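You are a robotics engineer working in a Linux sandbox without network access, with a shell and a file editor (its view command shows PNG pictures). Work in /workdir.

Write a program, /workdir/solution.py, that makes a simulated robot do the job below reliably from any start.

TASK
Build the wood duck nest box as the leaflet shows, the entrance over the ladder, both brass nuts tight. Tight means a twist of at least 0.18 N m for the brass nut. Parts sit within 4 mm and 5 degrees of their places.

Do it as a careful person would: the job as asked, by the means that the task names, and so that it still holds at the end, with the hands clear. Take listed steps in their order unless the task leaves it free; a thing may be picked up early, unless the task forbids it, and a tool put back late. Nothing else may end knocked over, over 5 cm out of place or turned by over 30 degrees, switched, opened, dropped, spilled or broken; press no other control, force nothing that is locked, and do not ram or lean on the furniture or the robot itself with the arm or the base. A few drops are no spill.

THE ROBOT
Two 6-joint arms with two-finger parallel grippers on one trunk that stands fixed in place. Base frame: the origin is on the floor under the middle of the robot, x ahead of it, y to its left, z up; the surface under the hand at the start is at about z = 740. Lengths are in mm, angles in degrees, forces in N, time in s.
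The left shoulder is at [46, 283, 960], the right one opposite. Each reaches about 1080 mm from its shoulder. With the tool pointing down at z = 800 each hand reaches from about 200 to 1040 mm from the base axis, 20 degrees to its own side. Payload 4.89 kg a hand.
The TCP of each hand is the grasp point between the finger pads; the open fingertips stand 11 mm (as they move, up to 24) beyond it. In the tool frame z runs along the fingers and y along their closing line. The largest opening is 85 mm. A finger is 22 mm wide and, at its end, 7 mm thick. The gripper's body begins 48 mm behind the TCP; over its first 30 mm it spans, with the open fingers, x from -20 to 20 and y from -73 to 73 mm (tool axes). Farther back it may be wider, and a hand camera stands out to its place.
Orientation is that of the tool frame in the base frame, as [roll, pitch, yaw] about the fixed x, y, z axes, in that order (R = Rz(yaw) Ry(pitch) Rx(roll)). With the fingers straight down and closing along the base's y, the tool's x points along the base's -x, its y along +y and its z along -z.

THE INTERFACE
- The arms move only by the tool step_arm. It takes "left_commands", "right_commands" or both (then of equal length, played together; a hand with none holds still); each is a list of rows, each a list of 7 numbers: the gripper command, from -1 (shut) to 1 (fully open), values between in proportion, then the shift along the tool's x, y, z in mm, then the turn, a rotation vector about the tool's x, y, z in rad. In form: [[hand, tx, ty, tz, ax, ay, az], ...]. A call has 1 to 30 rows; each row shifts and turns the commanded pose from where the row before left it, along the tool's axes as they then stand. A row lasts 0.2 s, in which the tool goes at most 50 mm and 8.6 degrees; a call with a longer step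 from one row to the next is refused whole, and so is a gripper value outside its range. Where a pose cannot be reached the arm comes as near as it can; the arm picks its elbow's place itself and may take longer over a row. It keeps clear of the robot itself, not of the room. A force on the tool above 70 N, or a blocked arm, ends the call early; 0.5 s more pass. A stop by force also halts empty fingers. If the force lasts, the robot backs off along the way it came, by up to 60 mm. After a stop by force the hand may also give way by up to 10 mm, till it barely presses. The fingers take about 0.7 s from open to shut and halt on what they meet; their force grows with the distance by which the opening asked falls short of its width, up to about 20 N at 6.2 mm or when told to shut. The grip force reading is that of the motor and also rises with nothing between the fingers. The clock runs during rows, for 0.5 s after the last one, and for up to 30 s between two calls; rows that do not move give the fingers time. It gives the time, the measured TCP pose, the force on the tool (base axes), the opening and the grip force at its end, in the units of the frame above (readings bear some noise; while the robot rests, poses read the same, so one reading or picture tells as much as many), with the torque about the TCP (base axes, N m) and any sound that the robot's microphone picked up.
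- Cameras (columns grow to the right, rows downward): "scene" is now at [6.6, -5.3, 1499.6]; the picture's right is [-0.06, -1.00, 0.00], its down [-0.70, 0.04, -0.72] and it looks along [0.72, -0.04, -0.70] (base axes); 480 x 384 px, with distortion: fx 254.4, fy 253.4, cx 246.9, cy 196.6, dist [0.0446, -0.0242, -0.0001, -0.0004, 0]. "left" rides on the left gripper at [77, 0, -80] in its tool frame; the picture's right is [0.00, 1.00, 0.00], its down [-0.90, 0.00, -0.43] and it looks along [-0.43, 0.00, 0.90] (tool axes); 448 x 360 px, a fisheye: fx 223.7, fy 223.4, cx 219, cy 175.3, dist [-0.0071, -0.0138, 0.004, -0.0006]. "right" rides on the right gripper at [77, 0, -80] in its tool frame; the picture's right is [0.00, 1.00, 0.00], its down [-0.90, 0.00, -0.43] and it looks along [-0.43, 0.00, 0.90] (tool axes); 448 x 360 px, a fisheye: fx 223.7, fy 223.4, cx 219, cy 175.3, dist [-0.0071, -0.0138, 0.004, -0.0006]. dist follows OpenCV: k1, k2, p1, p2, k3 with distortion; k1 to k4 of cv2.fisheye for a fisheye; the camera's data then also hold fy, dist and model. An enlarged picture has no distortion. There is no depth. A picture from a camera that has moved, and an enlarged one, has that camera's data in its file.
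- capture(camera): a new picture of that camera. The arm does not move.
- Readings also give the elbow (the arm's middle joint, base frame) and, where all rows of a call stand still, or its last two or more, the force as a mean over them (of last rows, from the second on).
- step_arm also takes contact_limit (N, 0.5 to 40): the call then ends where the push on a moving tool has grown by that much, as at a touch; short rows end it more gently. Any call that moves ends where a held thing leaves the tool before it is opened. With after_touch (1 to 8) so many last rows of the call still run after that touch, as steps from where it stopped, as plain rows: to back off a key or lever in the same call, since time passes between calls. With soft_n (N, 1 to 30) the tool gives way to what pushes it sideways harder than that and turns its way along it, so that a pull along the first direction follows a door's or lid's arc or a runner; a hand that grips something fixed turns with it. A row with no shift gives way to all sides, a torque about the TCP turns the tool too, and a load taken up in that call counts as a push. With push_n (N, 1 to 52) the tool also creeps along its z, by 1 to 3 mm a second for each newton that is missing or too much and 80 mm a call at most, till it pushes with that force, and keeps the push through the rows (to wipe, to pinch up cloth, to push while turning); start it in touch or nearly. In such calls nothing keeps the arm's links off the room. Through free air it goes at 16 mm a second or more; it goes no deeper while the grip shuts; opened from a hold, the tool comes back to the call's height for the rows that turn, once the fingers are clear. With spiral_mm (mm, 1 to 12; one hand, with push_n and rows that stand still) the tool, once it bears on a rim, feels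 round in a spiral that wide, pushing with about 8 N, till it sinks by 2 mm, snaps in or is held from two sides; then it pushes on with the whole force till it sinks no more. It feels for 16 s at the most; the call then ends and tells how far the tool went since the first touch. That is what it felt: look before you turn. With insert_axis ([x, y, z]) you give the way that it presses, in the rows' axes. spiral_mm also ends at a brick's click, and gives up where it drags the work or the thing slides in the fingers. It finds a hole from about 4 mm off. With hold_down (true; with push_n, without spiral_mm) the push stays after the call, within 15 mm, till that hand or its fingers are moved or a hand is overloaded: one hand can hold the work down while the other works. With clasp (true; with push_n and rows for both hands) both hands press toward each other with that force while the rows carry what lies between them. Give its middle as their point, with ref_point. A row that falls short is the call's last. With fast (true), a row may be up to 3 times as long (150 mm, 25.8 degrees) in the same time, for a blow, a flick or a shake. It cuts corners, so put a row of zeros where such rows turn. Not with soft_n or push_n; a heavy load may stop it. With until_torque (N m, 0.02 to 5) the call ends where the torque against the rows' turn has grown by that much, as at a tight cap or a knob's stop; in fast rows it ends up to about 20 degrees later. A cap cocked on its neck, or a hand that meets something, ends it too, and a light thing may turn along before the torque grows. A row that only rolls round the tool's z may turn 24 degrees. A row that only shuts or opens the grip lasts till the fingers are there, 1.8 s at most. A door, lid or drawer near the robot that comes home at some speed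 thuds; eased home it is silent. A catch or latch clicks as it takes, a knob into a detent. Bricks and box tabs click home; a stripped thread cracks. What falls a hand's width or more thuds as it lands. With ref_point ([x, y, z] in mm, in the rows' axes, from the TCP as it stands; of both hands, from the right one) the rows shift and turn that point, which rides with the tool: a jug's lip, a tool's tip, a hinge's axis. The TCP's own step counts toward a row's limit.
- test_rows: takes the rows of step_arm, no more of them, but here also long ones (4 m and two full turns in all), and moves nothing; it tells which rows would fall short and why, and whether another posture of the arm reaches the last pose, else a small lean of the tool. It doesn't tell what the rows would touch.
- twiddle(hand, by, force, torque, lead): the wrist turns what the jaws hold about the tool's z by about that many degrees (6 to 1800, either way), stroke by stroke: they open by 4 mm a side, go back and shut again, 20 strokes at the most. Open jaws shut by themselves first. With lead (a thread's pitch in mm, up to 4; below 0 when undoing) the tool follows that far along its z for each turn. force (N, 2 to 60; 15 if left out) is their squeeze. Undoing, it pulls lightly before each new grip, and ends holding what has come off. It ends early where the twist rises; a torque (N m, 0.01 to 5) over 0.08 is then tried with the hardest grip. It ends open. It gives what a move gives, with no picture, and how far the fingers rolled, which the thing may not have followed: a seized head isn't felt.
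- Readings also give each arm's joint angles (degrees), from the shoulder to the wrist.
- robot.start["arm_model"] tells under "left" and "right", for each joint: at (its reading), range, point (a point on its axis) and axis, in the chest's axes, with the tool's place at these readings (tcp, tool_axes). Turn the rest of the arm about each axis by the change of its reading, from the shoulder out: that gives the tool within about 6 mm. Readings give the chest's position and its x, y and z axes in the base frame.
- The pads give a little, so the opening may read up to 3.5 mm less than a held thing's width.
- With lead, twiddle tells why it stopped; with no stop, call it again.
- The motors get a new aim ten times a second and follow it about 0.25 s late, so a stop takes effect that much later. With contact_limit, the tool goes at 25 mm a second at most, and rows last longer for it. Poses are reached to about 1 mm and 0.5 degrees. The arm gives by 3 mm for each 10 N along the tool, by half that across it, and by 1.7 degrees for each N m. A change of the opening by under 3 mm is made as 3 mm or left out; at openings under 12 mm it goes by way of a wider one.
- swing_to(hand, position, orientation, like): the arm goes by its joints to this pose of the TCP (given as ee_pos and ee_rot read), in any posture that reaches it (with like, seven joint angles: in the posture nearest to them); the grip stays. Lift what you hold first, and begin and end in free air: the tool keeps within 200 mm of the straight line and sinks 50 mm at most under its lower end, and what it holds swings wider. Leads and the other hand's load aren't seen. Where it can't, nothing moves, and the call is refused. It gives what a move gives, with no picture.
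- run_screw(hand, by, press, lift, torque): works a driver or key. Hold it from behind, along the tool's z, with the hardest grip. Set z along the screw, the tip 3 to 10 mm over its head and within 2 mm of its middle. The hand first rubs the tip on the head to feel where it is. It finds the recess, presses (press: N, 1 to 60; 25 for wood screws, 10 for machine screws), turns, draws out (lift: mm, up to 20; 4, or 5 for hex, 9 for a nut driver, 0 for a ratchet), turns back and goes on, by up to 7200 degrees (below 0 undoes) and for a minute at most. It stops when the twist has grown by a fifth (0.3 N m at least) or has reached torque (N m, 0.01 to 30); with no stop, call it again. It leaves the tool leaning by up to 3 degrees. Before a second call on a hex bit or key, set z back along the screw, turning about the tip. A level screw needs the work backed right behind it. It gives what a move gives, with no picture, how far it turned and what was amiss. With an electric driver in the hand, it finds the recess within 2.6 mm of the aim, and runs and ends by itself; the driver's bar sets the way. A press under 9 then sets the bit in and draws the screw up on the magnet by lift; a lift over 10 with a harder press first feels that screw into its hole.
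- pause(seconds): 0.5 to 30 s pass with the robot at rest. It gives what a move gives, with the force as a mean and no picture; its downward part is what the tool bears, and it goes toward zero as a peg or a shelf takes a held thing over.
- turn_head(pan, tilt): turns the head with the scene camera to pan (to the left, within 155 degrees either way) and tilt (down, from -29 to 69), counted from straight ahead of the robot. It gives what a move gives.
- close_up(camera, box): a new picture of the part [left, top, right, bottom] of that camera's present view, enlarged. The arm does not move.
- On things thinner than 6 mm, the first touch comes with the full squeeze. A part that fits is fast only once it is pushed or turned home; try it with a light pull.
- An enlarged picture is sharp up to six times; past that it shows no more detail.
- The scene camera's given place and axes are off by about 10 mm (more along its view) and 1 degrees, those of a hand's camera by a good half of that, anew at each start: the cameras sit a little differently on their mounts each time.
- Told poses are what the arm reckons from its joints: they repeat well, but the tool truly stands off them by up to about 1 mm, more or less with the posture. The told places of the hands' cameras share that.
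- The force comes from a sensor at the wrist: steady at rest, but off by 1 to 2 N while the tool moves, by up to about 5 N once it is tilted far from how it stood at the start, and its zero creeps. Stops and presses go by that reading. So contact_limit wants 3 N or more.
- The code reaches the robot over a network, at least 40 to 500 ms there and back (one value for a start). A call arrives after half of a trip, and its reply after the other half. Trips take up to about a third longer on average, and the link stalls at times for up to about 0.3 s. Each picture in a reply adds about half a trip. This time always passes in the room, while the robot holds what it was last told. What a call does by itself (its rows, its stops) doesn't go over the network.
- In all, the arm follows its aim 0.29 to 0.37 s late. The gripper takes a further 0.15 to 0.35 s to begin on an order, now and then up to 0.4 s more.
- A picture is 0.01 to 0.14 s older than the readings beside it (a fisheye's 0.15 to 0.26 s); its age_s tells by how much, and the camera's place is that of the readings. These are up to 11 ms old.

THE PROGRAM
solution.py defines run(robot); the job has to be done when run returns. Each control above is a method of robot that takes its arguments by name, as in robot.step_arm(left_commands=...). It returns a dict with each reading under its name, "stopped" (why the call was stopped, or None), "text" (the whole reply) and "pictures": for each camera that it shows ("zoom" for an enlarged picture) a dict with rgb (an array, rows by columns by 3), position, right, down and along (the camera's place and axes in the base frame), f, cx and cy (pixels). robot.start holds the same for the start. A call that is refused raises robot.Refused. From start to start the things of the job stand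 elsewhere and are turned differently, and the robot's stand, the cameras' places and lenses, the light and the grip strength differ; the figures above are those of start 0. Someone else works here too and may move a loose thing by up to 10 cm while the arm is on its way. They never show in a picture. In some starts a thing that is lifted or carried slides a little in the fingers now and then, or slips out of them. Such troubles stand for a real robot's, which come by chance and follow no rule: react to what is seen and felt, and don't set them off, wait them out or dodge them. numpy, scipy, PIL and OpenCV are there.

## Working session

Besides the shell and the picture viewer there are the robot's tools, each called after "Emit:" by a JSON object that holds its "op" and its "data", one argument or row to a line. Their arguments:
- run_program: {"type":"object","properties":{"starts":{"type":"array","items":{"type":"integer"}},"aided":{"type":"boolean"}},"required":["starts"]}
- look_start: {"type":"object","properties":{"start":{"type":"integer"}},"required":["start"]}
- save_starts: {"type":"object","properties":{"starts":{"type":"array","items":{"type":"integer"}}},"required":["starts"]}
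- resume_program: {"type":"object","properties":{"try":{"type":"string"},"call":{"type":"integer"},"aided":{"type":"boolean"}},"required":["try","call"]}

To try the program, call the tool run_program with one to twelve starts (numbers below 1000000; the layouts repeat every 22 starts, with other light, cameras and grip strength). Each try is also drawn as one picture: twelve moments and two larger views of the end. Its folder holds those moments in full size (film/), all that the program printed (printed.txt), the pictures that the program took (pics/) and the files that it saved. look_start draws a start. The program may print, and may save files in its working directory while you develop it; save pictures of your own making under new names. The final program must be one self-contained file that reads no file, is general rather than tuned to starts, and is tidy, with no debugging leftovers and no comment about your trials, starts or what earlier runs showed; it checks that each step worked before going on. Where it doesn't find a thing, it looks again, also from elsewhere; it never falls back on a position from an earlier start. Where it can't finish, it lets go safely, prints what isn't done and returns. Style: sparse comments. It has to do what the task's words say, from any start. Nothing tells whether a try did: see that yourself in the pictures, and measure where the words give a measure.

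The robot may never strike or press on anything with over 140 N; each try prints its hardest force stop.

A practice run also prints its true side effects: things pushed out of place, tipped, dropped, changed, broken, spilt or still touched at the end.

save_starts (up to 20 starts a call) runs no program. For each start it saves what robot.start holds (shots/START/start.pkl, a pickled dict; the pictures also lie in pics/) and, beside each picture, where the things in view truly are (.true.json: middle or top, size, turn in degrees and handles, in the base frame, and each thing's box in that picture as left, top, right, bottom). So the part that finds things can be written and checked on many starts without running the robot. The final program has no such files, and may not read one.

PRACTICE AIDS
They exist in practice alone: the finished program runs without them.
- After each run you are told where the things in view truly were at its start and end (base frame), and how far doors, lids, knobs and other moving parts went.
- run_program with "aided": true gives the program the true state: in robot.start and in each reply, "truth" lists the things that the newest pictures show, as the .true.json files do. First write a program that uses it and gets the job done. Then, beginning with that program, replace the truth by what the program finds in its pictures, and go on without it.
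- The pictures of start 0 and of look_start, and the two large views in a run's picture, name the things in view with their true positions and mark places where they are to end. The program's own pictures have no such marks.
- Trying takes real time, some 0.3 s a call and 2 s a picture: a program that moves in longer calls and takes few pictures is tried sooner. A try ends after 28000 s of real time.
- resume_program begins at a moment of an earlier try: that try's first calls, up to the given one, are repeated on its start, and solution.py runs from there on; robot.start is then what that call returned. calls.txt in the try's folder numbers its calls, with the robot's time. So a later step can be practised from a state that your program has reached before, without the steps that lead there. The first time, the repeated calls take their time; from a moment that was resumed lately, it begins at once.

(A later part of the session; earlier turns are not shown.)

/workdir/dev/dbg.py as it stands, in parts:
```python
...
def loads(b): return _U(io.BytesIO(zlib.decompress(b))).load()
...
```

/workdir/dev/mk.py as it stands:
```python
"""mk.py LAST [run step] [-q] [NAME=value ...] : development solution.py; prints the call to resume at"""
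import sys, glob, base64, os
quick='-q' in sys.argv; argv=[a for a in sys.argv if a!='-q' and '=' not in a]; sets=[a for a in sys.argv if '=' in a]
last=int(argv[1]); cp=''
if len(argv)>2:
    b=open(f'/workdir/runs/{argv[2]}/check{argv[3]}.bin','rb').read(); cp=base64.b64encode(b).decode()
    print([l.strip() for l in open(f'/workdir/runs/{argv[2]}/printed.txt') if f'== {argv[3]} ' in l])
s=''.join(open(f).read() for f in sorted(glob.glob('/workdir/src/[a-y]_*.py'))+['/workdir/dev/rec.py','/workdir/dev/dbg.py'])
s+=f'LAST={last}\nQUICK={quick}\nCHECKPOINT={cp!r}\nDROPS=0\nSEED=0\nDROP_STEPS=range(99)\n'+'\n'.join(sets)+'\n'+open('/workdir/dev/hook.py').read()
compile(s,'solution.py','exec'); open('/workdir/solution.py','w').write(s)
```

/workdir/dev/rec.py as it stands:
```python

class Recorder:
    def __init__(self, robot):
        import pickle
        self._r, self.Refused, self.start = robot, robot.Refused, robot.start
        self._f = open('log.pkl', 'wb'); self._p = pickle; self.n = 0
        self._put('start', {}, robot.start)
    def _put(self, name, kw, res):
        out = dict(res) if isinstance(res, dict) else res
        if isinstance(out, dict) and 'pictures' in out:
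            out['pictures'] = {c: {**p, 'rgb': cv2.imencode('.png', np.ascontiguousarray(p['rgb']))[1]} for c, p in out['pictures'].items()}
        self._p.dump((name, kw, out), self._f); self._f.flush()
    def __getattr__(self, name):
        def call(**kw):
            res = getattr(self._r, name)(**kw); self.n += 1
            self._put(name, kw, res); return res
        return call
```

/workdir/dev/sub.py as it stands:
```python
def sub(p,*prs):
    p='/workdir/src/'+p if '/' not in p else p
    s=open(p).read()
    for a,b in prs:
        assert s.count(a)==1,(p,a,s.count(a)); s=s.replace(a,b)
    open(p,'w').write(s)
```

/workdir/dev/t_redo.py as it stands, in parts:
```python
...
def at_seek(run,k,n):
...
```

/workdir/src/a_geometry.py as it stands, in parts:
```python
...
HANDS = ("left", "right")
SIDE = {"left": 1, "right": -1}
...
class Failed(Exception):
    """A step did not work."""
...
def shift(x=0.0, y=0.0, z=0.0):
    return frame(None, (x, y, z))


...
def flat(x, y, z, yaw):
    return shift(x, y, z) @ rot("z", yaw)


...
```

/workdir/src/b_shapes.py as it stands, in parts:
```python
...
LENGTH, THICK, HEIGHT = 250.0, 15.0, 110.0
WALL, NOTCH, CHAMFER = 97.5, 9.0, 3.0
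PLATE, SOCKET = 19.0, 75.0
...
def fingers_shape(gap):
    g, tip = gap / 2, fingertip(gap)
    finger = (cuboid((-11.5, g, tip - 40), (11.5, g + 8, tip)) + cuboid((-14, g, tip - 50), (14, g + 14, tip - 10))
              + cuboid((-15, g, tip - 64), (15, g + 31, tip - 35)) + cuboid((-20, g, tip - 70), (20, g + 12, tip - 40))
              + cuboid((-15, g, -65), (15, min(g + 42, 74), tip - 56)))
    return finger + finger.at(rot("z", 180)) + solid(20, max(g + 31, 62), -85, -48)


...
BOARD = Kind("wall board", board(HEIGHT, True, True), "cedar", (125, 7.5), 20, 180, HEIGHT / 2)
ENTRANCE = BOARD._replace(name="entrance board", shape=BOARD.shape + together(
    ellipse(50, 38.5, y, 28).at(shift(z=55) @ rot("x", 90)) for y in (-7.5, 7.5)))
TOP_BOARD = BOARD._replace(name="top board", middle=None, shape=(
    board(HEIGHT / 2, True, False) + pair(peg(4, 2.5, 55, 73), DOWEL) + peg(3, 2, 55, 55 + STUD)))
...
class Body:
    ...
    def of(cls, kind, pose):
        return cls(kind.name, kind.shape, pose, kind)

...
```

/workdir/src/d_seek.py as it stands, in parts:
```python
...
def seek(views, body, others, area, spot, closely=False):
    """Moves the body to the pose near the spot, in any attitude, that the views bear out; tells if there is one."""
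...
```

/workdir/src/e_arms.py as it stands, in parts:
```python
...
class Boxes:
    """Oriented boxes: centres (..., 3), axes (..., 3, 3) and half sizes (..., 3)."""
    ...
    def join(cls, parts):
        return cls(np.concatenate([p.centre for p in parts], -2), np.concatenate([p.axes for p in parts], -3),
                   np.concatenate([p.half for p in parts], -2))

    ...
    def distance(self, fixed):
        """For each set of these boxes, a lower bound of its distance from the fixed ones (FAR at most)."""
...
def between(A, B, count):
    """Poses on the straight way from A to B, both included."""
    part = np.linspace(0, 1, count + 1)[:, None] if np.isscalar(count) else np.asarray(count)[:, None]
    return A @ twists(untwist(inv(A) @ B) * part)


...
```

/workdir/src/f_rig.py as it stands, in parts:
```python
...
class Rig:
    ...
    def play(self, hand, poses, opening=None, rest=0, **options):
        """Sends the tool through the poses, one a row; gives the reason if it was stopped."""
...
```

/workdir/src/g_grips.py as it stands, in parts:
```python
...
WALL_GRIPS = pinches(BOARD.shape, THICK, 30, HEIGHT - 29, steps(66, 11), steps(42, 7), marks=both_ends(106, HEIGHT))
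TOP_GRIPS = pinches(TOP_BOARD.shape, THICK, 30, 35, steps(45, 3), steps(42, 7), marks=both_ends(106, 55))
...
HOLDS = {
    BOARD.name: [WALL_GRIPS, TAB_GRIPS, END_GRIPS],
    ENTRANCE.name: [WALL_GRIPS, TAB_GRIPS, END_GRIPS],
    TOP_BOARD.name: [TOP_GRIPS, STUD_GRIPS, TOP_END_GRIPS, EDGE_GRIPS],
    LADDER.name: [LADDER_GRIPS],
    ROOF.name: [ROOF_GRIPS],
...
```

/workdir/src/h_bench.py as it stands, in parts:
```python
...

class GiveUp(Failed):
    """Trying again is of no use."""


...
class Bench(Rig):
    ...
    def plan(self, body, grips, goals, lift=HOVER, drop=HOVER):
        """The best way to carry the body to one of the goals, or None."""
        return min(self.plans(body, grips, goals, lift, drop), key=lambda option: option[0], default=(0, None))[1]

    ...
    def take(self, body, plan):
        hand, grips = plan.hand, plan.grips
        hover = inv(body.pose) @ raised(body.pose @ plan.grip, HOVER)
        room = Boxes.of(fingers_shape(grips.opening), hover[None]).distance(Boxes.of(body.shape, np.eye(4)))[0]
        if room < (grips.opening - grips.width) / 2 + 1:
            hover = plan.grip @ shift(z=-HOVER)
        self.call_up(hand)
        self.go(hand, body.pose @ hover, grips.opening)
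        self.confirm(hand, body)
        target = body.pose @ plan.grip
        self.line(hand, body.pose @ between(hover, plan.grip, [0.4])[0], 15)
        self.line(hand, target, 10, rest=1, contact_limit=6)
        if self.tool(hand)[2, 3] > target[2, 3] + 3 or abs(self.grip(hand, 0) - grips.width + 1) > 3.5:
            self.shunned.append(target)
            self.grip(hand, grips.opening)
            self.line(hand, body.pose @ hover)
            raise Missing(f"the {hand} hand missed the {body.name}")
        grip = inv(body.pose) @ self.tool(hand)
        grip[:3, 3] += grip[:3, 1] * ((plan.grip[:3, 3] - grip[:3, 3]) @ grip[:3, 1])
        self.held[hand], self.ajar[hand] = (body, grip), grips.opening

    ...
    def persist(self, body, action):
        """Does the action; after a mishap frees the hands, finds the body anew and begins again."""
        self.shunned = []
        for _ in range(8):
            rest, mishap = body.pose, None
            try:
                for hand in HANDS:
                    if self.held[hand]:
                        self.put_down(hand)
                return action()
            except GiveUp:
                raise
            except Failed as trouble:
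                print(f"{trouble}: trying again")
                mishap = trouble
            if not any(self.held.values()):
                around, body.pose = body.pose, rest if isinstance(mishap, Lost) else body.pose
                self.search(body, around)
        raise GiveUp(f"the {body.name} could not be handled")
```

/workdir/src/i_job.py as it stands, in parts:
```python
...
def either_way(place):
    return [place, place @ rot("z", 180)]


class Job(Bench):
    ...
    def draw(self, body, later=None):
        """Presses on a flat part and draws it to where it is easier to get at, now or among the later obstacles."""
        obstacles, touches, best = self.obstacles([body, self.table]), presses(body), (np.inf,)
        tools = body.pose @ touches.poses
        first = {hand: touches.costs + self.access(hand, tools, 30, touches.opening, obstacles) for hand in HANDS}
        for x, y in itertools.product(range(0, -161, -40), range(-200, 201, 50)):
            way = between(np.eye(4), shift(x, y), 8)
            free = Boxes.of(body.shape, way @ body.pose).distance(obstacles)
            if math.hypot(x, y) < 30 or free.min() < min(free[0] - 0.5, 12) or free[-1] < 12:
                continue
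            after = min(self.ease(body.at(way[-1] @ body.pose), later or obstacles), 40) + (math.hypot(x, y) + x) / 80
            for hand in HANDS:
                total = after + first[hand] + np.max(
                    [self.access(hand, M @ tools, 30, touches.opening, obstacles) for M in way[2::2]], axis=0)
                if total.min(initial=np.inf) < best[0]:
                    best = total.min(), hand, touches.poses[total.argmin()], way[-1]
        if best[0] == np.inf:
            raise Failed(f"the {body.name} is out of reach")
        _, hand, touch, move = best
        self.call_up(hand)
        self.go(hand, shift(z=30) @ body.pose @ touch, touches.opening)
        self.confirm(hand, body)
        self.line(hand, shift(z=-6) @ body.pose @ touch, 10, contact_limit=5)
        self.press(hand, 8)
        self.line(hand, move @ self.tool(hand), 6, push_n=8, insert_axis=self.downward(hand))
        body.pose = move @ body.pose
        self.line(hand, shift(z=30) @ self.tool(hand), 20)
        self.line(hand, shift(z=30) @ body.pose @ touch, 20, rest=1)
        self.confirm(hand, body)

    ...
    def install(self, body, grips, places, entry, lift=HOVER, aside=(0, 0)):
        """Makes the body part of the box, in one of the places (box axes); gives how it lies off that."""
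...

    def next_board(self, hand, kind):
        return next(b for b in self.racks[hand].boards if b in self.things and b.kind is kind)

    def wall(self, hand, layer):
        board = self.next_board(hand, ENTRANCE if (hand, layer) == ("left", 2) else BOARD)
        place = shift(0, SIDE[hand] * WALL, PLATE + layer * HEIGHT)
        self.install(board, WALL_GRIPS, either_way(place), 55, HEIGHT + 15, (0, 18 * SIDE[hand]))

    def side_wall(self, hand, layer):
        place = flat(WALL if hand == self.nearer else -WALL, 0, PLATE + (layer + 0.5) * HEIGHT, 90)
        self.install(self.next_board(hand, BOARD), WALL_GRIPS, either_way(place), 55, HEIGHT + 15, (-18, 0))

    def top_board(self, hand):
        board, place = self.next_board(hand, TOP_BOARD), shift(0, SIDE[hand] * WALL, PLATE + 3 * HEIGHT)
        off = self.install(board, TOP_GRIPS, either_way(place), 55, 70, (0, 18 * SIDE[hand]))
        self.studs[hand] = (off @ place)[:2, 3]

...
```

View /workdir/dev/v/a.png

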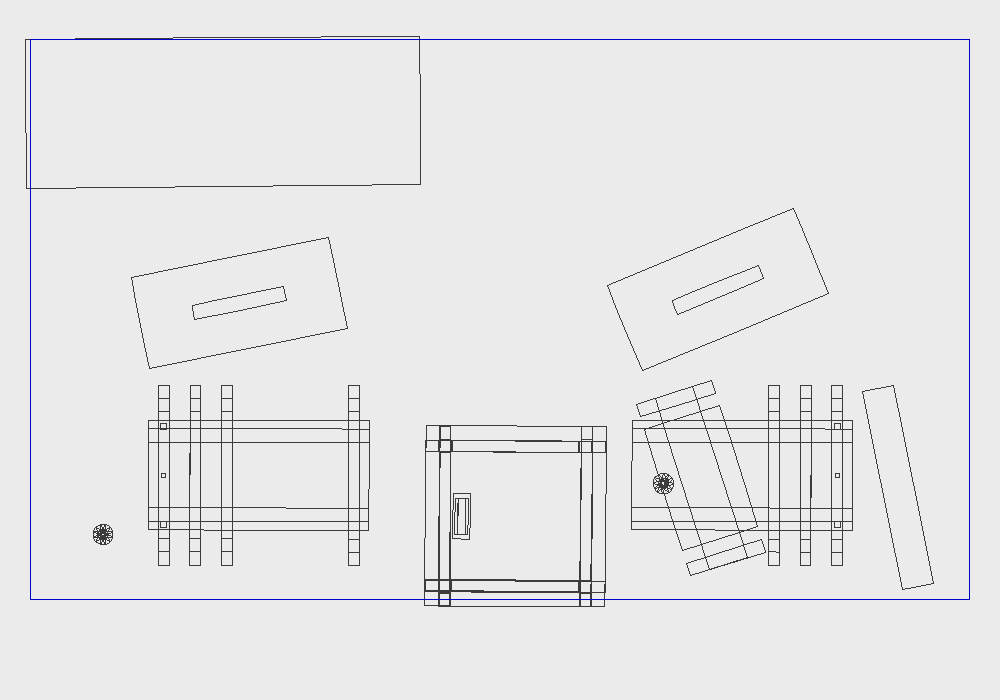

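```bash
cd /workdir/dev; python - <<'E'
from sub import sub
sub('h_bench.py',('''class GiveUp(Failed):''','''class Blocked(Failed):
    """The hands can't get at the part."""


class GiveUp(Failed):'''),
('''        room = Boxes.of(fingers_shape(grips.opening), hover[None]).distance(Boxes.of(body.shape, np.eye(4)))[0]
        if room < (grips.opening - grips.width) / 2 + 1:
''','''        way = Boxes.of(fingers_shape(grips.opening), between(hover, plan.grip, 18))
        room = way.distance(Boxes.of(body.shape, np.eye(4)))
        if room[0] < (grips.opening - grips.width) / 2 + 1 or room.min() < room[-1] - 0.5:
'''),
('''        self.shunned = []
        for _ in range(8):
            rest, mishap = body.pose, None
''','''        self.shunned, tries = [], 9
        while tries > 0:
            rest, mishap = body.pose, None
'''),
('''                mishap = trouble
''','''                mishap, tries = trouble, tries - (3 if isinstance(trouble, Blocked) else 1)
'''))
sub('i_job.py',('''raise Failed(f"the {body.name} is out of reach")''','''raise Blocked(f"the {body.name} is out of reach")'''),
('''    def next_board(self, hand, kind):
        return next(b for b in self.racks[hand].boards if b in self.things and b.kind is kind)

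    def wall(self, hand, layer):
        board = self.next_board(hand, ENTRANCE if (hand, layer) == ("left", 2) else BOARD)
        place = shift(0, SIDE[hand] * WALL, PLATE + layer * HEIGHT)
        self.install(board, WALL_GRIPS, either_way(place), 55, HEIGHT + 15, (0, 18 * SIDE[hand]))

    def side_wall(self, hand, layer):
        place = flat(WALL if hand == self.nearer else -WALL, 0, PLATE + (layer + 0.5) * HEIGHT, 90)
        self.install(self.next_board(hand, BOARD), WALL_GRIPS, either_way(place), 55, HEIGHT + 15, (-18, 0))

    def top_board(self, hand):
        board, place = self.next_board(hand, TOP_BOARD), shift(0, SIDE[hand] * WALL, PLATE + 3 * HEIGHT)
        off = self.install(board, TOP_GRIPS, either_way(place), 55, 70, (0, 18 * SIDE[hand]))
''','''    def next_board(self, hand, kind, place, lift, aside):
        """Installs a board from that hand's rack; one that has fallen among the others may have to wait."""
        racks = self.racks[hand].boards + self.racks[HANDS[hand == "left"]].boards
        boards = [board for board in racks if board in self.things and board.kind is kind]
        for board in boards:
            try:
                return self.install(board, HOLDS[kind.name][0], either_way(place), 55, lift, aside)
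            except GiveUp as why:
                if board.level or board is boards[-1]:
                    raise
                print(f"{why}: another one goes first")

    def wall(self, hand, layer):
        kind = ENTRANCE if (hand, layer) == ("left", 2) else BOARD
        place = shift(0, SIDE[hand] * WALL, PLATE + layer * HEIGHT)
        self.next_board(hand, kind, place, HEIGHT + 15, (0, 18 * SIDE[hand]))

    def side_wall(self, hand, layer):
        place = flat(WALL if hand == self.nearer else -WALL, 0, PLATE + (layer + 0.5) * HEIGHT, 90)
        self.next_board(hand, BOARD, place, HEIGHT + 15, (-18, 0))

    def top_board(self, hand):
        place = shift(0, SIDE[hand] * WALL, PLATE + 3 * HEIGHT)
        off = self.next_board(hand, TOP_BOARD, place, 70, (0, 18 * SIDE[hand]))
'''))
E
cat t_plan.py t_fall.py; cat > y10.py <<'E'
import sys; ARGS2=sys.argv[1:]; sys.argv=['x']
from t_redo import *
for a in ARGS2:
    run,k,n=a.split(':'); k=int(k); job,b,views=at_seek(run,k,int(n)); t=time.time()
    if run.endswith('95'):
        V,body,others,area,spot=fitlog.loads(open(f'/workdir/runs/{run}/seek{n}.bin','rb').read()); seek(V,body,others,area,spot); b.pose=body.pose
        job.nuts['right'].pose=flat(617,-615,740,0); job.nuts['left'].pose=flat(617,615,740,0)
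    print(a,play(job,k,19),round(time.time()-t),'s',' | '.join(job.log),flush=True)
E
python y10.py 024_start84:10:212 024_start92:8:186 024_start93:11:264 024_start95:1:49 2>&1 | cut -c1-900
```

```text
from lib import *
import traceback
st=pickle.load(open('../shots/0/start.pkl','rb'))
F=pickle.load(open('found.pkl','rb'))
K={k.name:k for k in (FLOOR,ROOF,BATTEN,LADDER,NUT)}
V='-v' in sys.argv
def fit(views,loose,*a,**k): return {b:(1,500) for b in loose}
import lib; lib.fit=fit
class Fake:
    Refused=RuntimeError
    def __init__(s):
        s.start=st; s.state={k:v for k,v in st.items() if k not in('pictures','arm_model')}; s.state['stopped']=None; s.t=0; s.n=0; s.width=0; s.low=99
    def step_arm(s,**kw):
        for h in HANDS:
            rows=kw.get(h+'_commands')
            if rows is None: continue
            assert 1<=len(rows)<=30
            M=frame(Rotation.from_euler('xyz',s.state[h+'_ee_rot'],degrees=True).as_matrix(),s.state[h+'_ee_pos'])
            for r in rows:
                assert np.linalg.norm(r[1:4])<=50 and np.degrees(np.linalg.norm(r[4:]))<=8.6,r
                M=M@frame(Rotation.from_rotvec(r[4:]).as_matrix(),r[1:4])
                s.t+=max(.2,np.linalg.norm(r[1:4])/25*('contact_limit' in kw))
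                s.low=min(s.low,s.job.arms[h].joints(M)[1])
            s.state=dict(s.state); s.state[h+'_ee_pos']=list(M[:3,3]); s.state[h+'_ee_rot']=list(Rotation.from_matrix(M[:3,:3]).as_euler('xyz',degrees=True))
            s.state[h+'_finger_gap']=(rows[-1][0]+1)*42.5 or s.width
        s.t+=.9; s.n+=1
        return s.state
class T(Job):
    def survey(s):
        f=s.f; y0=f['y0']; s.lane=shift(740,y0,740); s.area=(567,1345,y0-650,y0+655)
        for h in HANDS:
            r=s.racks[h]=Body('rack',RACK,s.lane@shift(y=SIDE[h]*335))
            r.boards=[Body.of(kd,r.pose@slot(SIDE[h],k)) for k,kd in enumerate([ENTRANCE if h=='left' else BOARD]+[BOARD]*5+[TOP_BOARD])]
            s.things+=[r]+r.boards
        s.things+=[Body(n,K[n].shape,p.copy(),K[n]) for n,p in f['things']]
        if len(s.parts(NUT))<2: s.things.append(Body('nut',NUT.shape,shift(620,y0-160,740),NUT))
        s.things.append(Body('leaflet',Shape((),*f['leaflet'][1:]),f['leaflet'][0]))
    def confirm(s,h,b): s.robot.t+=.4; s.pics+=1
    def measure(s,h): s.robot.t+=.4; s.pics+=1
    def sight(s,v): return s.box.pose
    def look(s,*a): return None
    def seat(s,h,goal,entry,spiral):
        s.line(h,shift(z=entry+6)@goal@s.held[h][1],10); s.line(h,goal@s.held[h][1],10); return True
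    def route(s,hand,start,goal,gap,load,ob):
        r=super().route(hand,start,goal,gap,load,ob)
        if r is None:
            P=np.array([start,goal]); print('  NOROUTE',hand,P[:,:3,3].round(),P[:,:3,2].round(2).tolist(),s.arms[hand].joints(P),s.clearance(hand,P,gap,ob,load),load and load[0].name,
              {b.name:s.clearance(hand,P,gap,Boxes.of(b.shape,b.pose),load).round() for b in s.things if s.clearance(hand,P,gap,Boxes.of(b.shape,b.pose),load).min()<20})
        return r
    def slideway(s,goal):
        p=super().slideway(goal)
        if p is not None: s.log.append('way%d c%.0f'%(len(p),Boxes.of(solid(125,125,0,74),p[2:]).distance(s.obstacles([s.box,s.table])).min()))
        return p
    def tighten(s,h,place):
        s.release(h,shift(z=22)@s.tool(h))
    def plumb(s):
        grips = PLUMB_GRIPS
        hand, _, grip, _ = s.plan(s.box, grips, [s.box.pose]); s.call_up(hand); s.go(hand, shift(z=HOVER) @ s.box.pose @ grip, grips.opening); s.log.append('plumb %s %s'%(hand,grip[:3,[0,2]].T.round(1).tolist()))
    def draw(s,b,*a):
        super().draw(b,*a); s.log.append('DRAW->%.0f,%.0f'%tuple(b.pose[:2,3]))
    def take(s,b,p):
        g=p.grips
        s.robot.width=g.width
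        z=(b.pose@p.grip)[:3,2]; goal=p.goal if p.goal.ndim==2 else p.goal[-1]
        ob=s.obstacles([b,s.table]); Q=goal@p.grip
        tilt=np.degrees(np.arccos(np.clip(-z[2],-1,1)))
        s.log.append('%s:%s x%.0f t%.0f r%.0f/%.0f c%.0f/%.0f%s'%(b.name[:3],p.hand[0],p.grip[0,3],tilt,s.arms[p.hand].joints(b.pose@p.grip)[1],s.arms[p.hand].joints(shift(z=70)@Q)[1],
            *s.clearance(p.hand,np.array([b.pose@p.grip,Q]),g.opening,ob), '' if goal[2,3]>752 and goal[2,2]>-.5 else '->%.0f,%.0f,%.0f'%(goal[0,3],goal[1,3]-s.f['y0'],yaw_of(goal))))
        super().take(b,p)
def sim(run,f):
    R=Fake(); J=T(R); R.job=J; J.f=f; J.log=[]; J.pics=0; t=time.time(); slow=[]
    try:
        for name,step in J.steps():
            t1=time.time(); step()
            if '-s' in sys.argv and 'within' in name: break
            if time.time()-t1>8: slow.append((name,round(time.time()-t1)))
        res='OK'
    except Failed as e: res=f'FAILED {name}: {e}'
    print(run,'y0',round(f['y0']),res,'sim %.0f s, %d calls, %d pics, cpu %.0f, low %.1f'%(R.t,R.n,J.pics,time.time()-t,R.low),slow)
    print('    '+' | '.join(l for l in J.log if V or not l.startswith(('wal','ent','top'))),flush=True)
if __name__=='__main__':
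    sel=[a for a in sys.argv[1:] if a[0]!='-']
    for run,f in F.items():
        if not sel or run.split('start')[1] in sel: sim(run,f)
from t_plan import *
import copy
rng=np.random.default_rng(int(sys.argv[1]))
def fallen(J,b):
    ob=J.obstacles([b,J.table]); c=np.array([0,0,55 if b.kind is not TOP_BOARD else 27])
    for _ in range(200):
        mode=rng.choice(['flat','flat','lean','prop','prop','end'])
        if mode=='prop':
            side=rng.choice([-1,1]); foot=b.pose[:3,3]+(rng.normal(-5,25),rng.normal(0,25),0); yaw=rng.normal(0,2)
            for a in range(3,60):
                M=shift(foot[0],foot[1],770.5)@rot('z',yaw)@shift(y=side*7.5)@rot('x',-side*a)@shift(y=-side*7.5)
                if Boxes.of(b.shape,M[None]).distance(ob)[0]<.3: break
            if 5<a<58: return mode,M
            continue
        p=b.pose[:3,3]+(rng.normal(-10,35),rng.normal(0,70)-np.sign(b.pose[1,3]-J.lane[1,3])*30,0)
        if rng.random()<.25: p=p+(rng.uniform(100,200),0,0)
        R=rot('z',rng.normal(0,15))@rot('x',rng.choice([-1,1])*(90 if mode=='flat' else rng.uniform(30,80)))
        if mode=='end': R=rot('z',rng.uniform(0,180))@rot('y',90)
        P=np.array([shift(p[0],p[1],z)@R@shift(*-c) for z in np.arange(1100,740,-1.)])
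        bx=Boxes.of(b.shape,P); d=np.minimum(bx.distance(ob),(bx.centre-bx.extent())[...,2].min(1)-TABLE+.5)
        k=np.argmax(d<.5)-1 if (d<.5).any() else -1
        M=P[k]; z=apply(M,c)[2]
        if z>(900 if mode=='end' else 830) or apply(M,c)[0]<600: continue
        if mode=='lean':
            # must touch something high as well
            if Boxes.of(b.shape,(shift(y=np.sign(M[1,2])*12)@M)[None]).distance(ob)[0]>0 or z<790: continue
        return mode,M
    return 'same',b.pose
for run,f in list(F.items())[int(sys.argv[1])%2::2][:int(sys.argv[2])]:
    R=Fake(); J=T(R); R.job=J; J.f=f; J.log=[]; J.pics=0
    inst=J.install
    def install(body,*a,**k):
        if 'board' in body.name and rng.random()<.6:
            keep=body.pose; mode,body.pose=fallen(J,body); body.face_up(); J.log=[]; t=time.time()
            d='%s %s %s y%.0f'%(body.name,mode,(apply(body.pose,(0,0,55))-J.lane[:3,3]).round(),yaw_of(body.pose))
            try: r=inst(body,*a,**k); print(run,len(J.things),d,'OK %.0fs'%(time.time()-t),len(J.log),flush=True); return r
            except Failed as e:
                print(run,len(J.things),d,'FAIL %.0fs'%(time.time()-t),e,J.log,flush=True); pickle.dump((J.things,J.area,J.lane,body,J.state),open(f'v/fall_{sys.argv[1]}_{run}_{len(J.things)}.pkl','wb')); body.pose=keep; J.held=dict.fromkeys(HANDS)
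        return inst(body,*a,**k)
    J.install=install
    J.persist=lambda b,a:(J.shunned.clear(),a())
    for name,step in J.steps():
        if 'roof half' in name: break
        step()
024_start84:10:212 OK 5 s wal:r x-116 t35 r36/43 c13/33->992,-100,30 | wal:r x-116 t25 r30/16 c40/40->965,-492,120 | wal:r x7 t21 r41/47 c40/40 | wal:r x-11 t0 r70/28 c7/40 | wal:l x-11 t0 r70/61 c7/40 | ent:l x-13 t7 r69/56 c31/40 | wal:r x-11 t0 r70/59 c7/40 | wal:r x-9 t28 r52/26 c12/40 | wal:l x-11 t0 r70/41 c12/40 | top:l x-8 t7 r65/42 c28/36 | top:r x-8 t7 r67/55 c28/36
the wall board is out of reach: trying again
the wall board is out of reach: trying again
the wall board is out of reach: trying again
the wall board could not be handled: another one goes first
the wall board is out of reach: trying again
the wall board is out of reach: trying again
the wall board is out of reach: trying again
the wall board could not be handled: another one goes first
024_start92:8:186 OK 17 s SEARCH | SEARCH | SEARCH | wal:l x-11 t0 r70/50 c7/40 | SEARCH | SEARCH | SEARCH | wal:l x-55 t0 r66/70 c7/16 | wal:r x-11 t0 r70/55 c7/40 | wal:r x-11 t0 r70/49 c7/40 | wal:l x116 t35 r41/16 c3/5->1016,18,120 | wal:r x-116 t25 r9/5 c7/22->969,-169,0 | wal:r x-40 t21 r33/16 c8/40 | ent:l x-11 t0 r70/62 c40/40 | wal:r x-11 t0 r70/35 c7/40 | wal:r x-13 t7 r69/33 c12/40 | wal:l x-9 t28 r55/28 c12/40 | top:l x-8 t7 r67/58 c28/36 | top:r x-10 t14 r61/40 c30/36
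the wall board is out of reach: trying again
the wall board is out of reach: trying again
the wall board is out of reach: trying again
the wall board could not be handled: another one goes first
024_start93:11:264 OK 13 s SEARCH | SEARCH | SEARCH | wal:r x-11 t0 r70/64 c7/40 | wal:l x-13 t7 r66/29 c6/40 | ent:l x-11 t0 r70/56 c37/40 | wal:r x-116 t35 r38/69 c15/4->889,-452,-90 | wal:r x13 t7 r52/58 c16/40 | wal:r x-11 t0 r70/43 c12/40 | wal:l x-31 t28 r49/21 c14/40 | top:l x-8 t7 r67/51 c28/36 | top:r x-8 t7 r66/45 c28/36
the ladder is out of reach: trying again
the ladder is out of reach: trying again
the ladder is out of reach: trying again
024_start95:1:49 FAILED the ladder: the ladder could not be handled 7 s SEARCH | SEARCH | SEARCH
```

```bash
cd /workdir/dev; time python y6.py "024_*" "020_*" "019_*" 2>&1 | cut -c1-200
```

```text
024_start82 []
024_start83 []
024_start84 []
024_start85 []
024_start88 []
024_start89 []
024_start90 []
024_start91 []
024_start92 []
024_start93 []
024_start94 []
024_start95 ['nut [592. 165.]']
020_start70 []
020_start71 []
020_start72 ['NOT FOUND nut', 'nut [741.  50.]']
020_start73 []
020_start74 []
020_start75 []
020_start76 []
020_start77 []
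020_start78 []
020_start79 []
020_start80 []
020_start81 []
019_start56 []
019_start57 []
019_start58 []
019_start59 []
019_start60 []
019_start61 []
019_start62 []
019_start63 []
019_start66 []
019_start67 []
019_start68 []
019_start69 []
real	2m33.212s
user	4m59.086s
sys	0m2.664s
```

```bash
cd /workdir; grep -v PADDING runs/020_start72/printed.txt | head -8 | cut -c1-300; cat dev/digest.sh; python dev/mk.py 99 && python -c "import ast;ast.parse(open('solution.py').read())"; grep -h "slipped\|slid down" runs/0{18,19,20,24}_*/printed.txt | sort | uniq -c | sort -rn
```

```text
   0 == 0 finding the parts  t=0 real=54521
  28   SEEK nut True spot [741 50 803] middle [850.3 209.2 746.0] 0 x [1.00 0.00 0.00] z [-0.00 -0.00 1.00]
  34   SEEK nut True spot [850 209 747] middle [850.6 209.8 746.0] 0 x [1.00 0.00 -0.00] z [0.00 0.00 1.00]
  34 rack [741 384] -0 | rack [740 -285] 0 | floor [814 49] 88 | roof half [1034 -358] 94 | roof half [960 452] 92 | batten [765 -504] 19 | ladder [623 66] -86 | nut [633 -99] -0 | nut [851 210] 0 | leaflet [1126 268] 2 [569 1346 -602 706]
  34 == 1 the ladder  t=88 real=54664
  37    fit nut [0.1 0.0 0.0 -0.0 0.0 -0.0] 1.00/142
  40   took nut NUT_GRIPS right at [632.6 -98.8 740.0] -0 [0.00 0.00 1.00] grip [1.6 5.9 28.2] [-0.09 -0.33 -0.94] off [0.2 0.0 -0.1 0.2 0.1 -0.0] gap 26.8
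  41    step_arm right {} [634.7 -92.7 821.5] F [-0.2 -0.6 -0.6] gap 0.0 -> stopped in row 5 (right hand): the held thing left the tool; the commanded pose is now the measured one | 
#!/bin/bash
# digest.sh BATCH : troubles and recoveries
for r in /workdir/runs/$1_*; do echo "# $(basename $r)"; grep -a -E 'trying again|SEEK|FAILED|ALL DONE|LETTING|SOUND|Traceback|Error|TAB_|END_|STUD_|seat False|set down at .* \[.* (0\.[0-8].|-[01]\...)\]$|may show' $r/printed.txt | grep -v 'out of reach\|SOUND' | sed -e 's/| clock.*//' -e 's/spot \[[^]]*\] //' -e 's/ x \[[^]]*\]//' -e 's/ grip \[.*off/ off/' -e 's/: trying again//' | uniq -f1 | cut -c1-150 | head -${2:-14}; done
      9 the wall board slipped out of the right hand: trying again
      6 the wall board slipped out of the left hand: trying again
      3 the nut slipped out of the left hand: trying again
      2 the top board slipped out of the right hand: trying again
      2 the roof half slipped out of the left hand: trying again
      2 the batten slipped out of the right hand: trying again
      1 the top board slipped out of the left hand: trying again
      1 the nut slipped out of the right hand: trying again
      1 the ladder slipped out of the left hand: trying again
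      1 the entrance board slipped out of the left hand: trying again
```

Emit:
{"op": "run_program", "data": {
  "starts": [96,97,98,99,100,101,102,103,104,105,106,107],
  "aided": true
}}

```text
start 96: the program ran to its end; ended at 1129 s after 340 calls; force stops 0; side effects: none; picture: runs/025_start96/film.png
truly, at the start (base frame, mm): nest box floor middle [821.0, 61.0, 777.0], turned -91.0 degrees; wall board middle [740.0, 297.0, 804.0], turned 0.0 degrees; wall board middle [740.0, -197.0, 804.0], turned 0.0 degrees; wall board middle [740.0, 341.0, 804.0], turned 0.0 degrees; wall board middle [740.0, -241.0, 804.0], turned 0.0 degrees; wall board middle [740.0, 385.0, 804.0], turned 0.0 degrees; wall board middle [740.0, -285.0, 804.0], turned 0.0 degrees; wall board middle [740.0, 429.0, 804.0], turned 0.0 degrees; wall board middle [740.0, -329.0, 804.0], turned 0.0 degrees; entrance board middle [740.0, 253.0, 804.0], turned 0.0 degrees; wall board middle [740.0, -153.0, 804.0], turned 0.0 degrees; wall board middle [740.0, 473.0, 804.0], turned 0.0 degrees; wall board middle [740.0, -373.0, 804.0], turned 0.0 degrees; top board middle [740.0, 517.0, 795.0], turned 0.0 degrees; top board middle [740.0, -417.0, 795.0], turned 0.0 degrees; duckling ladder middle [630.0, 34.0, 749.0], turned 2.0 degrees
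truly, at the end (base frame, mm): nest box floor middle [683.0, 30.0, 777.0], turned 179.0 degrees; wall board middle [683.0, 128.0, 814.0], turned -1.0 degrees; wall board middle [584.0, 31.0, 869.0], turned 89.0 degrees; wall board middle [780.0, 29.0, 869.0], turned 89.0 degrees; wall board middle [681.0, -67.0, 924.0], turned 0.0 degrees; wall board middle [683.0, 128.0, 924.0], turned -1.0 degrees; wall board middle [584.0, 32.0, 979.0], turned 90.0 degrees; wall board middle [780.0, 30.0, 979.0], turned -90.0 degrees; wall board middle [682.0, -67.0, 1034.0], turned 0.0 degrees; entrance board middle [682.0, 128.0, 1034.0], turned -1.0 degrees; wall board middle [681.0, -67.0, 814.0], turned -1.0 degrees; wall board middle [780.0, 29.0, 1089.0], turned -90.0 degrees; wall board middle [585.0, 32.0, 1089.0], turned 90.0 degrees; top board middle [682.0, 128.0, 1135.0], turned -1.0 degrees; top board middle [682.0, -67.0, 1135.0], turned -1.0 degrees; duckling ladder middle [684.0, 106.0, 859.0], turned -1.0 degrees
------------------------------------------------------------------------------------------------------------------------------------------------------------------------------------------------------------------------------------------------------------------------------------------------------------------------------------------------------------------------------------------------------------------------------------------------------------------------------------------------------------------------------------------------------------------------------------------------------------------------------------------------------------------------------------------------------------------------------------------------------------------------------------------------------------------------------------------------------------------------------------------------------------------------------------------------------------------------------------------------------------------------------------------------------------------------------------------------------------------------------------------------------------------------------------------------------------------------------------------------------------------------------------------------------------------------------------------------------------------------------------------------------------------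-------------------------------------------------------------------------------------------------------------------------------------------------------------------------------------------------------------------------------------------------------------------------------------------------------------------------------------------------------------------------------------------------------------------------------------------------------------------------------------------------------------------------------------------------------------------------------------------------------------------------------------------------------------------------------------------------------------------------------------------------------------------------------------------------------------------------------------------------------------------------------------------------------------------------------------------------------------------------------------------------------------------------------------------------------------------------------------------------------------------------------------------------------------------
 340 ALL DONE

start 97: the program ran to its end; ended at 1021 s after 319 calls; force stops 0; side effects: none; picture: runs/025_start97/film.png
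truly, at the start (base frame, mm): nest box floor middle [875.0, 23.0, 777.0], turned -77.0 degrees; wall board middle [740.0, 297.0, 804.0], turned 0.0 degrees; wall board middle [740.0, -197.0, 804.0], turned 0.0 degrees; wall board middle [740.0, 341.0, 804.0], turned 0.0 degrees; wall board middle [740.0, -241.0, 804.0], turned 0.0 degrees; wall board middle [740.0, 385.0, 804.0], turned 0.0 degrees; wall board middle [740.0, -285.0, 804.0], turned 0.0 degrees; wall board middle [740.0, 429.0, 804.0], turned 0.0 degrees; wall board middle [740.0, -329.0, 804.0], turned 0.0 degrees; entrance board middle [740.0, 253.0, 804.0], turned 0.0 degrees; wall board middle [740.0, -153.0, 804.0], turned 0.0 degrees; wall board middle [740.0, 473.0, 804.0], turned 0.0 degrees; wall board middle [740.0, -373.0, 804.0], turned 0.0 degrees; top board middle [740.0, 517.0, 795.0], turned 0.0 degrees; top board middle [740.0, -417.0, 795.0], turned 0.0 degrees; duckling ladder middle [656.0, 44.0, 749.0], turned 10.0 degrees
truly, at the end (base frame, mm): nest box floor middle [683.0, 30.0, 777.0], turned 179.0 degrees; wall board middle [683.0, 127.0, 814.0], turned -1.0 degrees; wall board middle [585.0, 30.0, 869.0], turned 90.0 degrees; wall board middle [780.0, 29.0, 869.0], turned 90.0 degrees; wall board middle [682.0, -67.0, 924.0], turned 0.0 degrees; wall board middle [683.0, 127.0, 924.0], turned -1.0 degrees; wall board middle [585.0, 30.0, 979.0], turned 90.0 degrees; wall board middle [780.0, 29.0, 979.0], turned -90.0 degrees; wall board middle [683.0, -68.0, 1034.0], turned 0.0 degrees; entrance board middle [683.0, 128.0, 1034.0], turned 0.0 degrees; wall board middle [682.0, -68.0, 814.0], turned 0.0 degrees; wall board middle [781.0, 30.0, 1089.0], turned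 -90.0 degrees; wall board middle [585.0, 30.0, 1089.0], turned 90.0 degrees; top board middle [683.0, 127.0, 1135.0], turned 0.0 degrees; top board middle [683.0, -68.0, 1135.0], turned 0.0 degrees; duckling ladder middle [684.0, 106.0, 859.0], turned -1.0 degrees
----------------------------------------------------------------------------------------------------------------------------------------------------------------------------------------------------------------------------------------------------------------------------------------------------------------------------------------------------------------------------------------------------------------------------------------------------------------------------------------------------------------------------------------------------------------------------------------------------------------------------------------------------------------------------------------------------------------------------------------------------------------------------------------------------------------------------------------------------------------------------------------------------------------------------------------------------------------------------------------------------------------------------------------------------------------------------------------------------------------------------------------------------------------------------------------------------------------------------------------------------------------------------------------------------------------------------------------------------------------------------------------------------------------------------------------------------------------------------------------------------------------------------------------------------------------------------------------------------------------------------------------------------------------------------------------------------------------------------------------------------------------------------------------------------------------------------------------------------------------------------------------------------------------------------------------------------------------------------------------------------------------------------------------------------------------------------------------------------------------------------------------------------------------------------------------------------------------------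---------------------------------------------------------------------------------------------------------------------------------------------------------------------------------------------------------------------------------------------------------------------------------------------------------------------------------------------------------------
 319 ALL DONE

start 98: the program ran to its end; ended at 1320 s after 450 calls; force stops 0; side effects: none; picture: runs/025_start98/film.png
truly, at the start (base frame, mm): nest box floor middle [801.0, -33.0, 777.0], turned -90.0 degrees; wall board middle [740.0, 247.0, 804.0], turned 0.0 degrees; wall board middle [740.0, -247.0, 804.0], turned 0.0 degrees; wall board middle [740.0, 291.0, 804.0], turned 0.0 degrees; wall board middle [740.0, -291.0, 804.0], turned 0.0 degrees; wall board middle [740.0, 335.0, 804.0], turned 0.0 degrees; wall board middle [740.0, -335.0, 804.0], turned 0.0 degrees; wall board middle [740.0, 379.0, 804.0], turned 0.0 degrees; wall board middle [740.0, -379.0, 804.0], turned 0.0 degrees; entrance board middle [740.0, 203.0, 804.0], turned 0.0 degrees; wall board middle [740.0, -203.0, 804.0], turned 0.0 degrees; wall board middle [740.0, 423.0, 804.0], turned 0.0 degrees; wall board middle [740.0, -423.0, 804.0], turned 0.0 degrees; top board middle [740.0, 467.0, 795.0], turned 0.0 degrees; top board middle [740.0, -467.0, 795.0], turned 0.0 degrees; duckling ladder middle [623.0, -10.0, 749.0], turned 5.0 degrees
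truly, at the end (base frame, mm): nest box floor middle [684.0, -2.0, 777.0], turned -179.0 degrees; wall board middle [683.0, 96.0, 814.0], turned 1.0 degrees; wall board middle [781.0, -1.0, 869.0], turned 90.0 degrees; wall board middle [586.0, -2.0, 869.0], turned 91.0 degrees; wall board middle [685.0, -99.0, 924.0], turned 0.0 degrees; wall board middle [683.0, 96.0, 924.0], turned 0.0 degrees; wall board middle [781.0, 0.0, 979.0], turned 91.0 degrees; wall board middle [586.0, -2.0, 979.0], turned 91.0 degrees; wall board middle [685.0, -98.0, 1034.0], turned 0.0 degrees; entrance board middle [683.0, 97.0, 1034.0], turned 0.0 degrees; wall board middle [684.0, -99.0, 814.0], turned 1.0 degrees; wall board middle [586.0, -1.0, 1089.0], turned -89.0 degrees; wall board middle [782.0, -1.0, 1089.0], turned 91.0 degrees; top board middle [683.0, 97.0, 1135.0], turned 0.0 degrees; top board middle [685.0, -98.0, 1135.0], turned 0.0 degrees; duckling ladder middle [683.0, 73.0, 859.0], turned 0.0 degrees
-------------------------------------------------------------------------------------------------------------------------------------------------------------------------------------------------------------------------------------------------------------------------------------------------------------------------------------------------------------------------------------------------------------------------------------------------------------------------------------------------------------------------------------------------------------------------------------------------------------------------------------------------------------------------------------------------------------------------------------------------------------------------------------------------------------------------------------------------------------------------------------------------------------------------------------------------------------------------------------------------------------------------------------------------------------------------------------------------------------------------------------------------------------------------------------------------------------------------------------------------------------------------------------------------------------------------------------------------------------------------------------------------------------------------------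------------------------------------------------------------------------------------------------------------------------------------------------------------------------------------------------------------------------------------------------------------------------------------------------------------------------------------------------------------------------------------------------------------------------------------------------------------------------------------------------------------------------------------------------------------------------------------------------------------------------------------------------------------------------------------------------------------------------------------------------------------------------------------------------------------------------------------------------------------------------------------------------------------------------------------------------------------------------------------------------------------------------------------------------------------------------------------------------------------------------------------------------------
 450 ALL DONE

start 99: the program ran to its end; ended at 1417 s after 506 calls; force stops 0; side effects: none; picture: runs/025_start99/film.png
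truly, at the start (base frame, mm): nest box floor middle [815.0, 0.0, 777.0], turned -90.0 degrees; wall board middle [740.0, 247.0, 804.0], turned 0.0 degrees; wall board middle [740.0, -247.0, 804.0], turned 0.0 degrees; wall board middle [740.0, 291.0, 804.0], turned 0.0 degrees; wall board middle [740.0, -291.0, 804.0], turned 0.0 degrees; wall board middle [740.0, 335.0, 804.0], turned 0.0 degrees; wall board middle [740.0, -335.0, 804.0], turned 0.0 degrees; wall board middle [740.0, 379.0, 804.0], turned 0.0 degrees; wall board middle [740.0, -379.0, 804.0], turned 0.0 degrees; entrance board middle [740.0, 203.0, 804.0], turned 0.0 degrees; wall board middle [740.0, -203.0, 804.0], turned 0.0 degrees; wall board middle [740.0, 423.0, 804.0], turned 0.0 degrees; wall board middle [740.0, -423.0, 804.0], turned 0.0 degrees; top board middle [740.0, 467.0, 795.0], turned 0.0 degrees; top board middle [740.0, -467.0, 795.0], turned 0.0 degrees; duckling ladder middle [632.0, -46.0, 749.0], turned 6.0 degrees
truly, at the end (base frame, mm): nest box floor middle [681.0, 2.0, 777.0], turned 177.0 degrees; wall board middle [687.0, 99.0, 814.0], turned -3.0 degrees; wall board middle [779.0, -2.0, 869.0], turned 87.0 degrees; wall board middle [585.0, 7.0, 869.0], turned 87.0 degrees; wall board middle [678.0, -95.0, 924.0], turned -3.0 degrees; wall board middle [687.0, 99.0, 924.0], turned -3.0 degrees; wall board middle [780.0, -2.0, 979.0], turned 87.0 degrees; wall board middle [585.0, 7.0, 979.0], turned -93.0 degrees; wall board middle [679.0, -95.0, 1034.0], turned -3.0 degrees; entrance board middle [687.0, 100.0, 1034.0], turned -3.0 degrees; wall board middle [677.0, -95.0, 814.0], turned 177.0 degrees; wall board middle [586.0, 8.0, 1089.0], turned -93.0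 degrees; wall board middle [781.0, -3.0, 1089.0], turned 88.0 degrees; top board middle [688.0, 99.0, 1135.0], turned -3.0 degrees; top board middle [679.0, -95.0, 1135.0], turned -3.0 degrees; duckling ladder middle [685.0, 77.0, 859.0], turned -2.0 degrees
----------------------------------------------------------------------------------------------------------------------------------------------------------------------------------------------------------------------------------------------------------------------------------------------------------------------------------------------------------------------------------------------------------------------------------------------------------------------------------------------------------------------------------------------------------------------------------------------------------------------------------------------------------------------------------------------------------------------------------------------------------------------------------------------------------------------------------------------------------------------------------------------------------------------------------------------------------------------------------------------------------------------------------------------------------------------------------------------------------------------------------------------------------------------------------------------------------------------------------------------------------------------------------------------------------------------------------------------------------------------------------------------------------------------------------------------------------------------------------------------------------------------------------------------------------------------------------------------------------------------------------------------------------------------------------------------------------------------------------------------------------------------------------------------------------------------------------------------------------------------------------------------------------------------------------------------------------------------------------------------------------------------------------------------------------------------------------------------------------------------------------------------------------------------------------------------------------------------------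---------------------------------------------------------------------------------------------------------------------------------------------------------------------------------------------------------------------------------------------------------------------------------------------------------------------------------------------------------
 506 ALL DONE

start 100: the program ran to its end; ended at 988 s after 318 calls; force stops 0; side effects: none; picture: runs/025_start100/film.png
truly, at the start (base frame, mm): nest box floor middle [875.0, 105.0, 777.0], turned -107.0 degrees; wall board middle [740.0, 347.0, 804.0], turned 0.0 degrees; wall board middle [740.0, -147.0, 804.0], turned 0.0 degrees; wall board middle [740.0, 391.0, 804.0], turned 0.0 degrees; wall board middle [740.0, -191.0, 804.0], turned 0.0 degrees; wall board middle [740.0, 435.0, 804.0], turned 0.0 degrees; wall board middle [740.0, -235.0, 804.0], turned 0.0 degrees; wall board middle [740.0, 479.0, 804.0], turned 0.0 degrees; wall board middle [740.0, -279.0, 804.0], turned 0.0 degrees; entrance board middle [740.0, 303.0, 804.0], turned 0.0 degrees; wall board middle [740.0, -103.0, 804.0], turned 0.0 degrees; wall board middle [740.0, 523.0, 804.0], turned 0.0 degrees; wall board middle [740.0, -323.0, 804.0], turned 0.0 degrees; top board middle [740.0, 567.0, 795.0], turned 0.0 degrees; top board middle [740.0, -367.0, 795.0], turned 0.0 degrees; duckling ladder middle [636.0, 100.0, 749.0], turned 0.0 degrees
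truly, at the end (base frame, mm): nest box floor middle [681.0, 65.0, 777.0], turned -180.0 degrees; wall board middle [681.0, 162.0, 814.0], turned 0.0 degrees; wall board middle [584.0, 64.0, 869.0], turned 90.0 degrees; wall board middle [779.0, 65.0, 869.0], turned 90.0 degrees; wall board middle [682.0, -33.0, 924.0], turned 0.0 degrees; wall board middle [681.0, 162.0, 924.0], turned 0.0 degrees; wall board middle [584.0, 64.0, 979.0], turned 90.0 degrees; wall board middle [779.0, 65.0, 979.0], turned -90.0 degrees; wall board middle [682.0, -33.0, 1034.0], turned 0.0 degrees; entrance board middle [680.0, 162.0, 1034.0], turned 0.0 degrees; wall board middle [682.0, -33.0, 814.0], turned 0.0 degrees; wall board middle [779.0, 65.0, 1089.0], turned -89.0 degrees; wall board middle [584.0, 65.0, 1089.0], turned 90.0 degrees; top board middle [681.0, 163.0, 1135.0], turned 0.0 degrees; top board middle [682.0, -32.0, 1135.0], turned 0.0 degrees; duckling ladder middle [680.0, 140.0, 859.0], turned 0.0 degrees
------------------------------------------------------------------------------------------------------------------------------------------------------------------------------------------------------------------------------------------------------------------------------------------------------------------------------------------------------------------------------------------------------------------------------------------------------------------------------------------------------------------------------------------------------------------------------------------------------------------------------------------------------------------------------------------------------------------------------------------------------------------------------------------------------------------------------------------------------------------------------------------------------------------------------------------------------------------------------------------------------------------------------------------------------------------------------------------------------------------------------------------------------------------------------------------------------------------------------------------------------------------------------------------------------------------------------------------------------------------------------------------------------------------------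-------------------------------------------------------------------------------------------------------------------------------------------------------------------------------------------------------------------------------------------------------------------------------------------------------------------------------------------------------------------------------------------------------------------------------------------------------------------------------------------------------------------------------------------------------------------------------------------------------------------------------------------------------------------------------------------------------------------------------------------------------------------------------------------------------------------------------------------------------------------------------------------------------------------------------------------------------------------------------------------------------------------------------------------------------------------------------------------------------------------------------------------------------------
 318 ALL DONE

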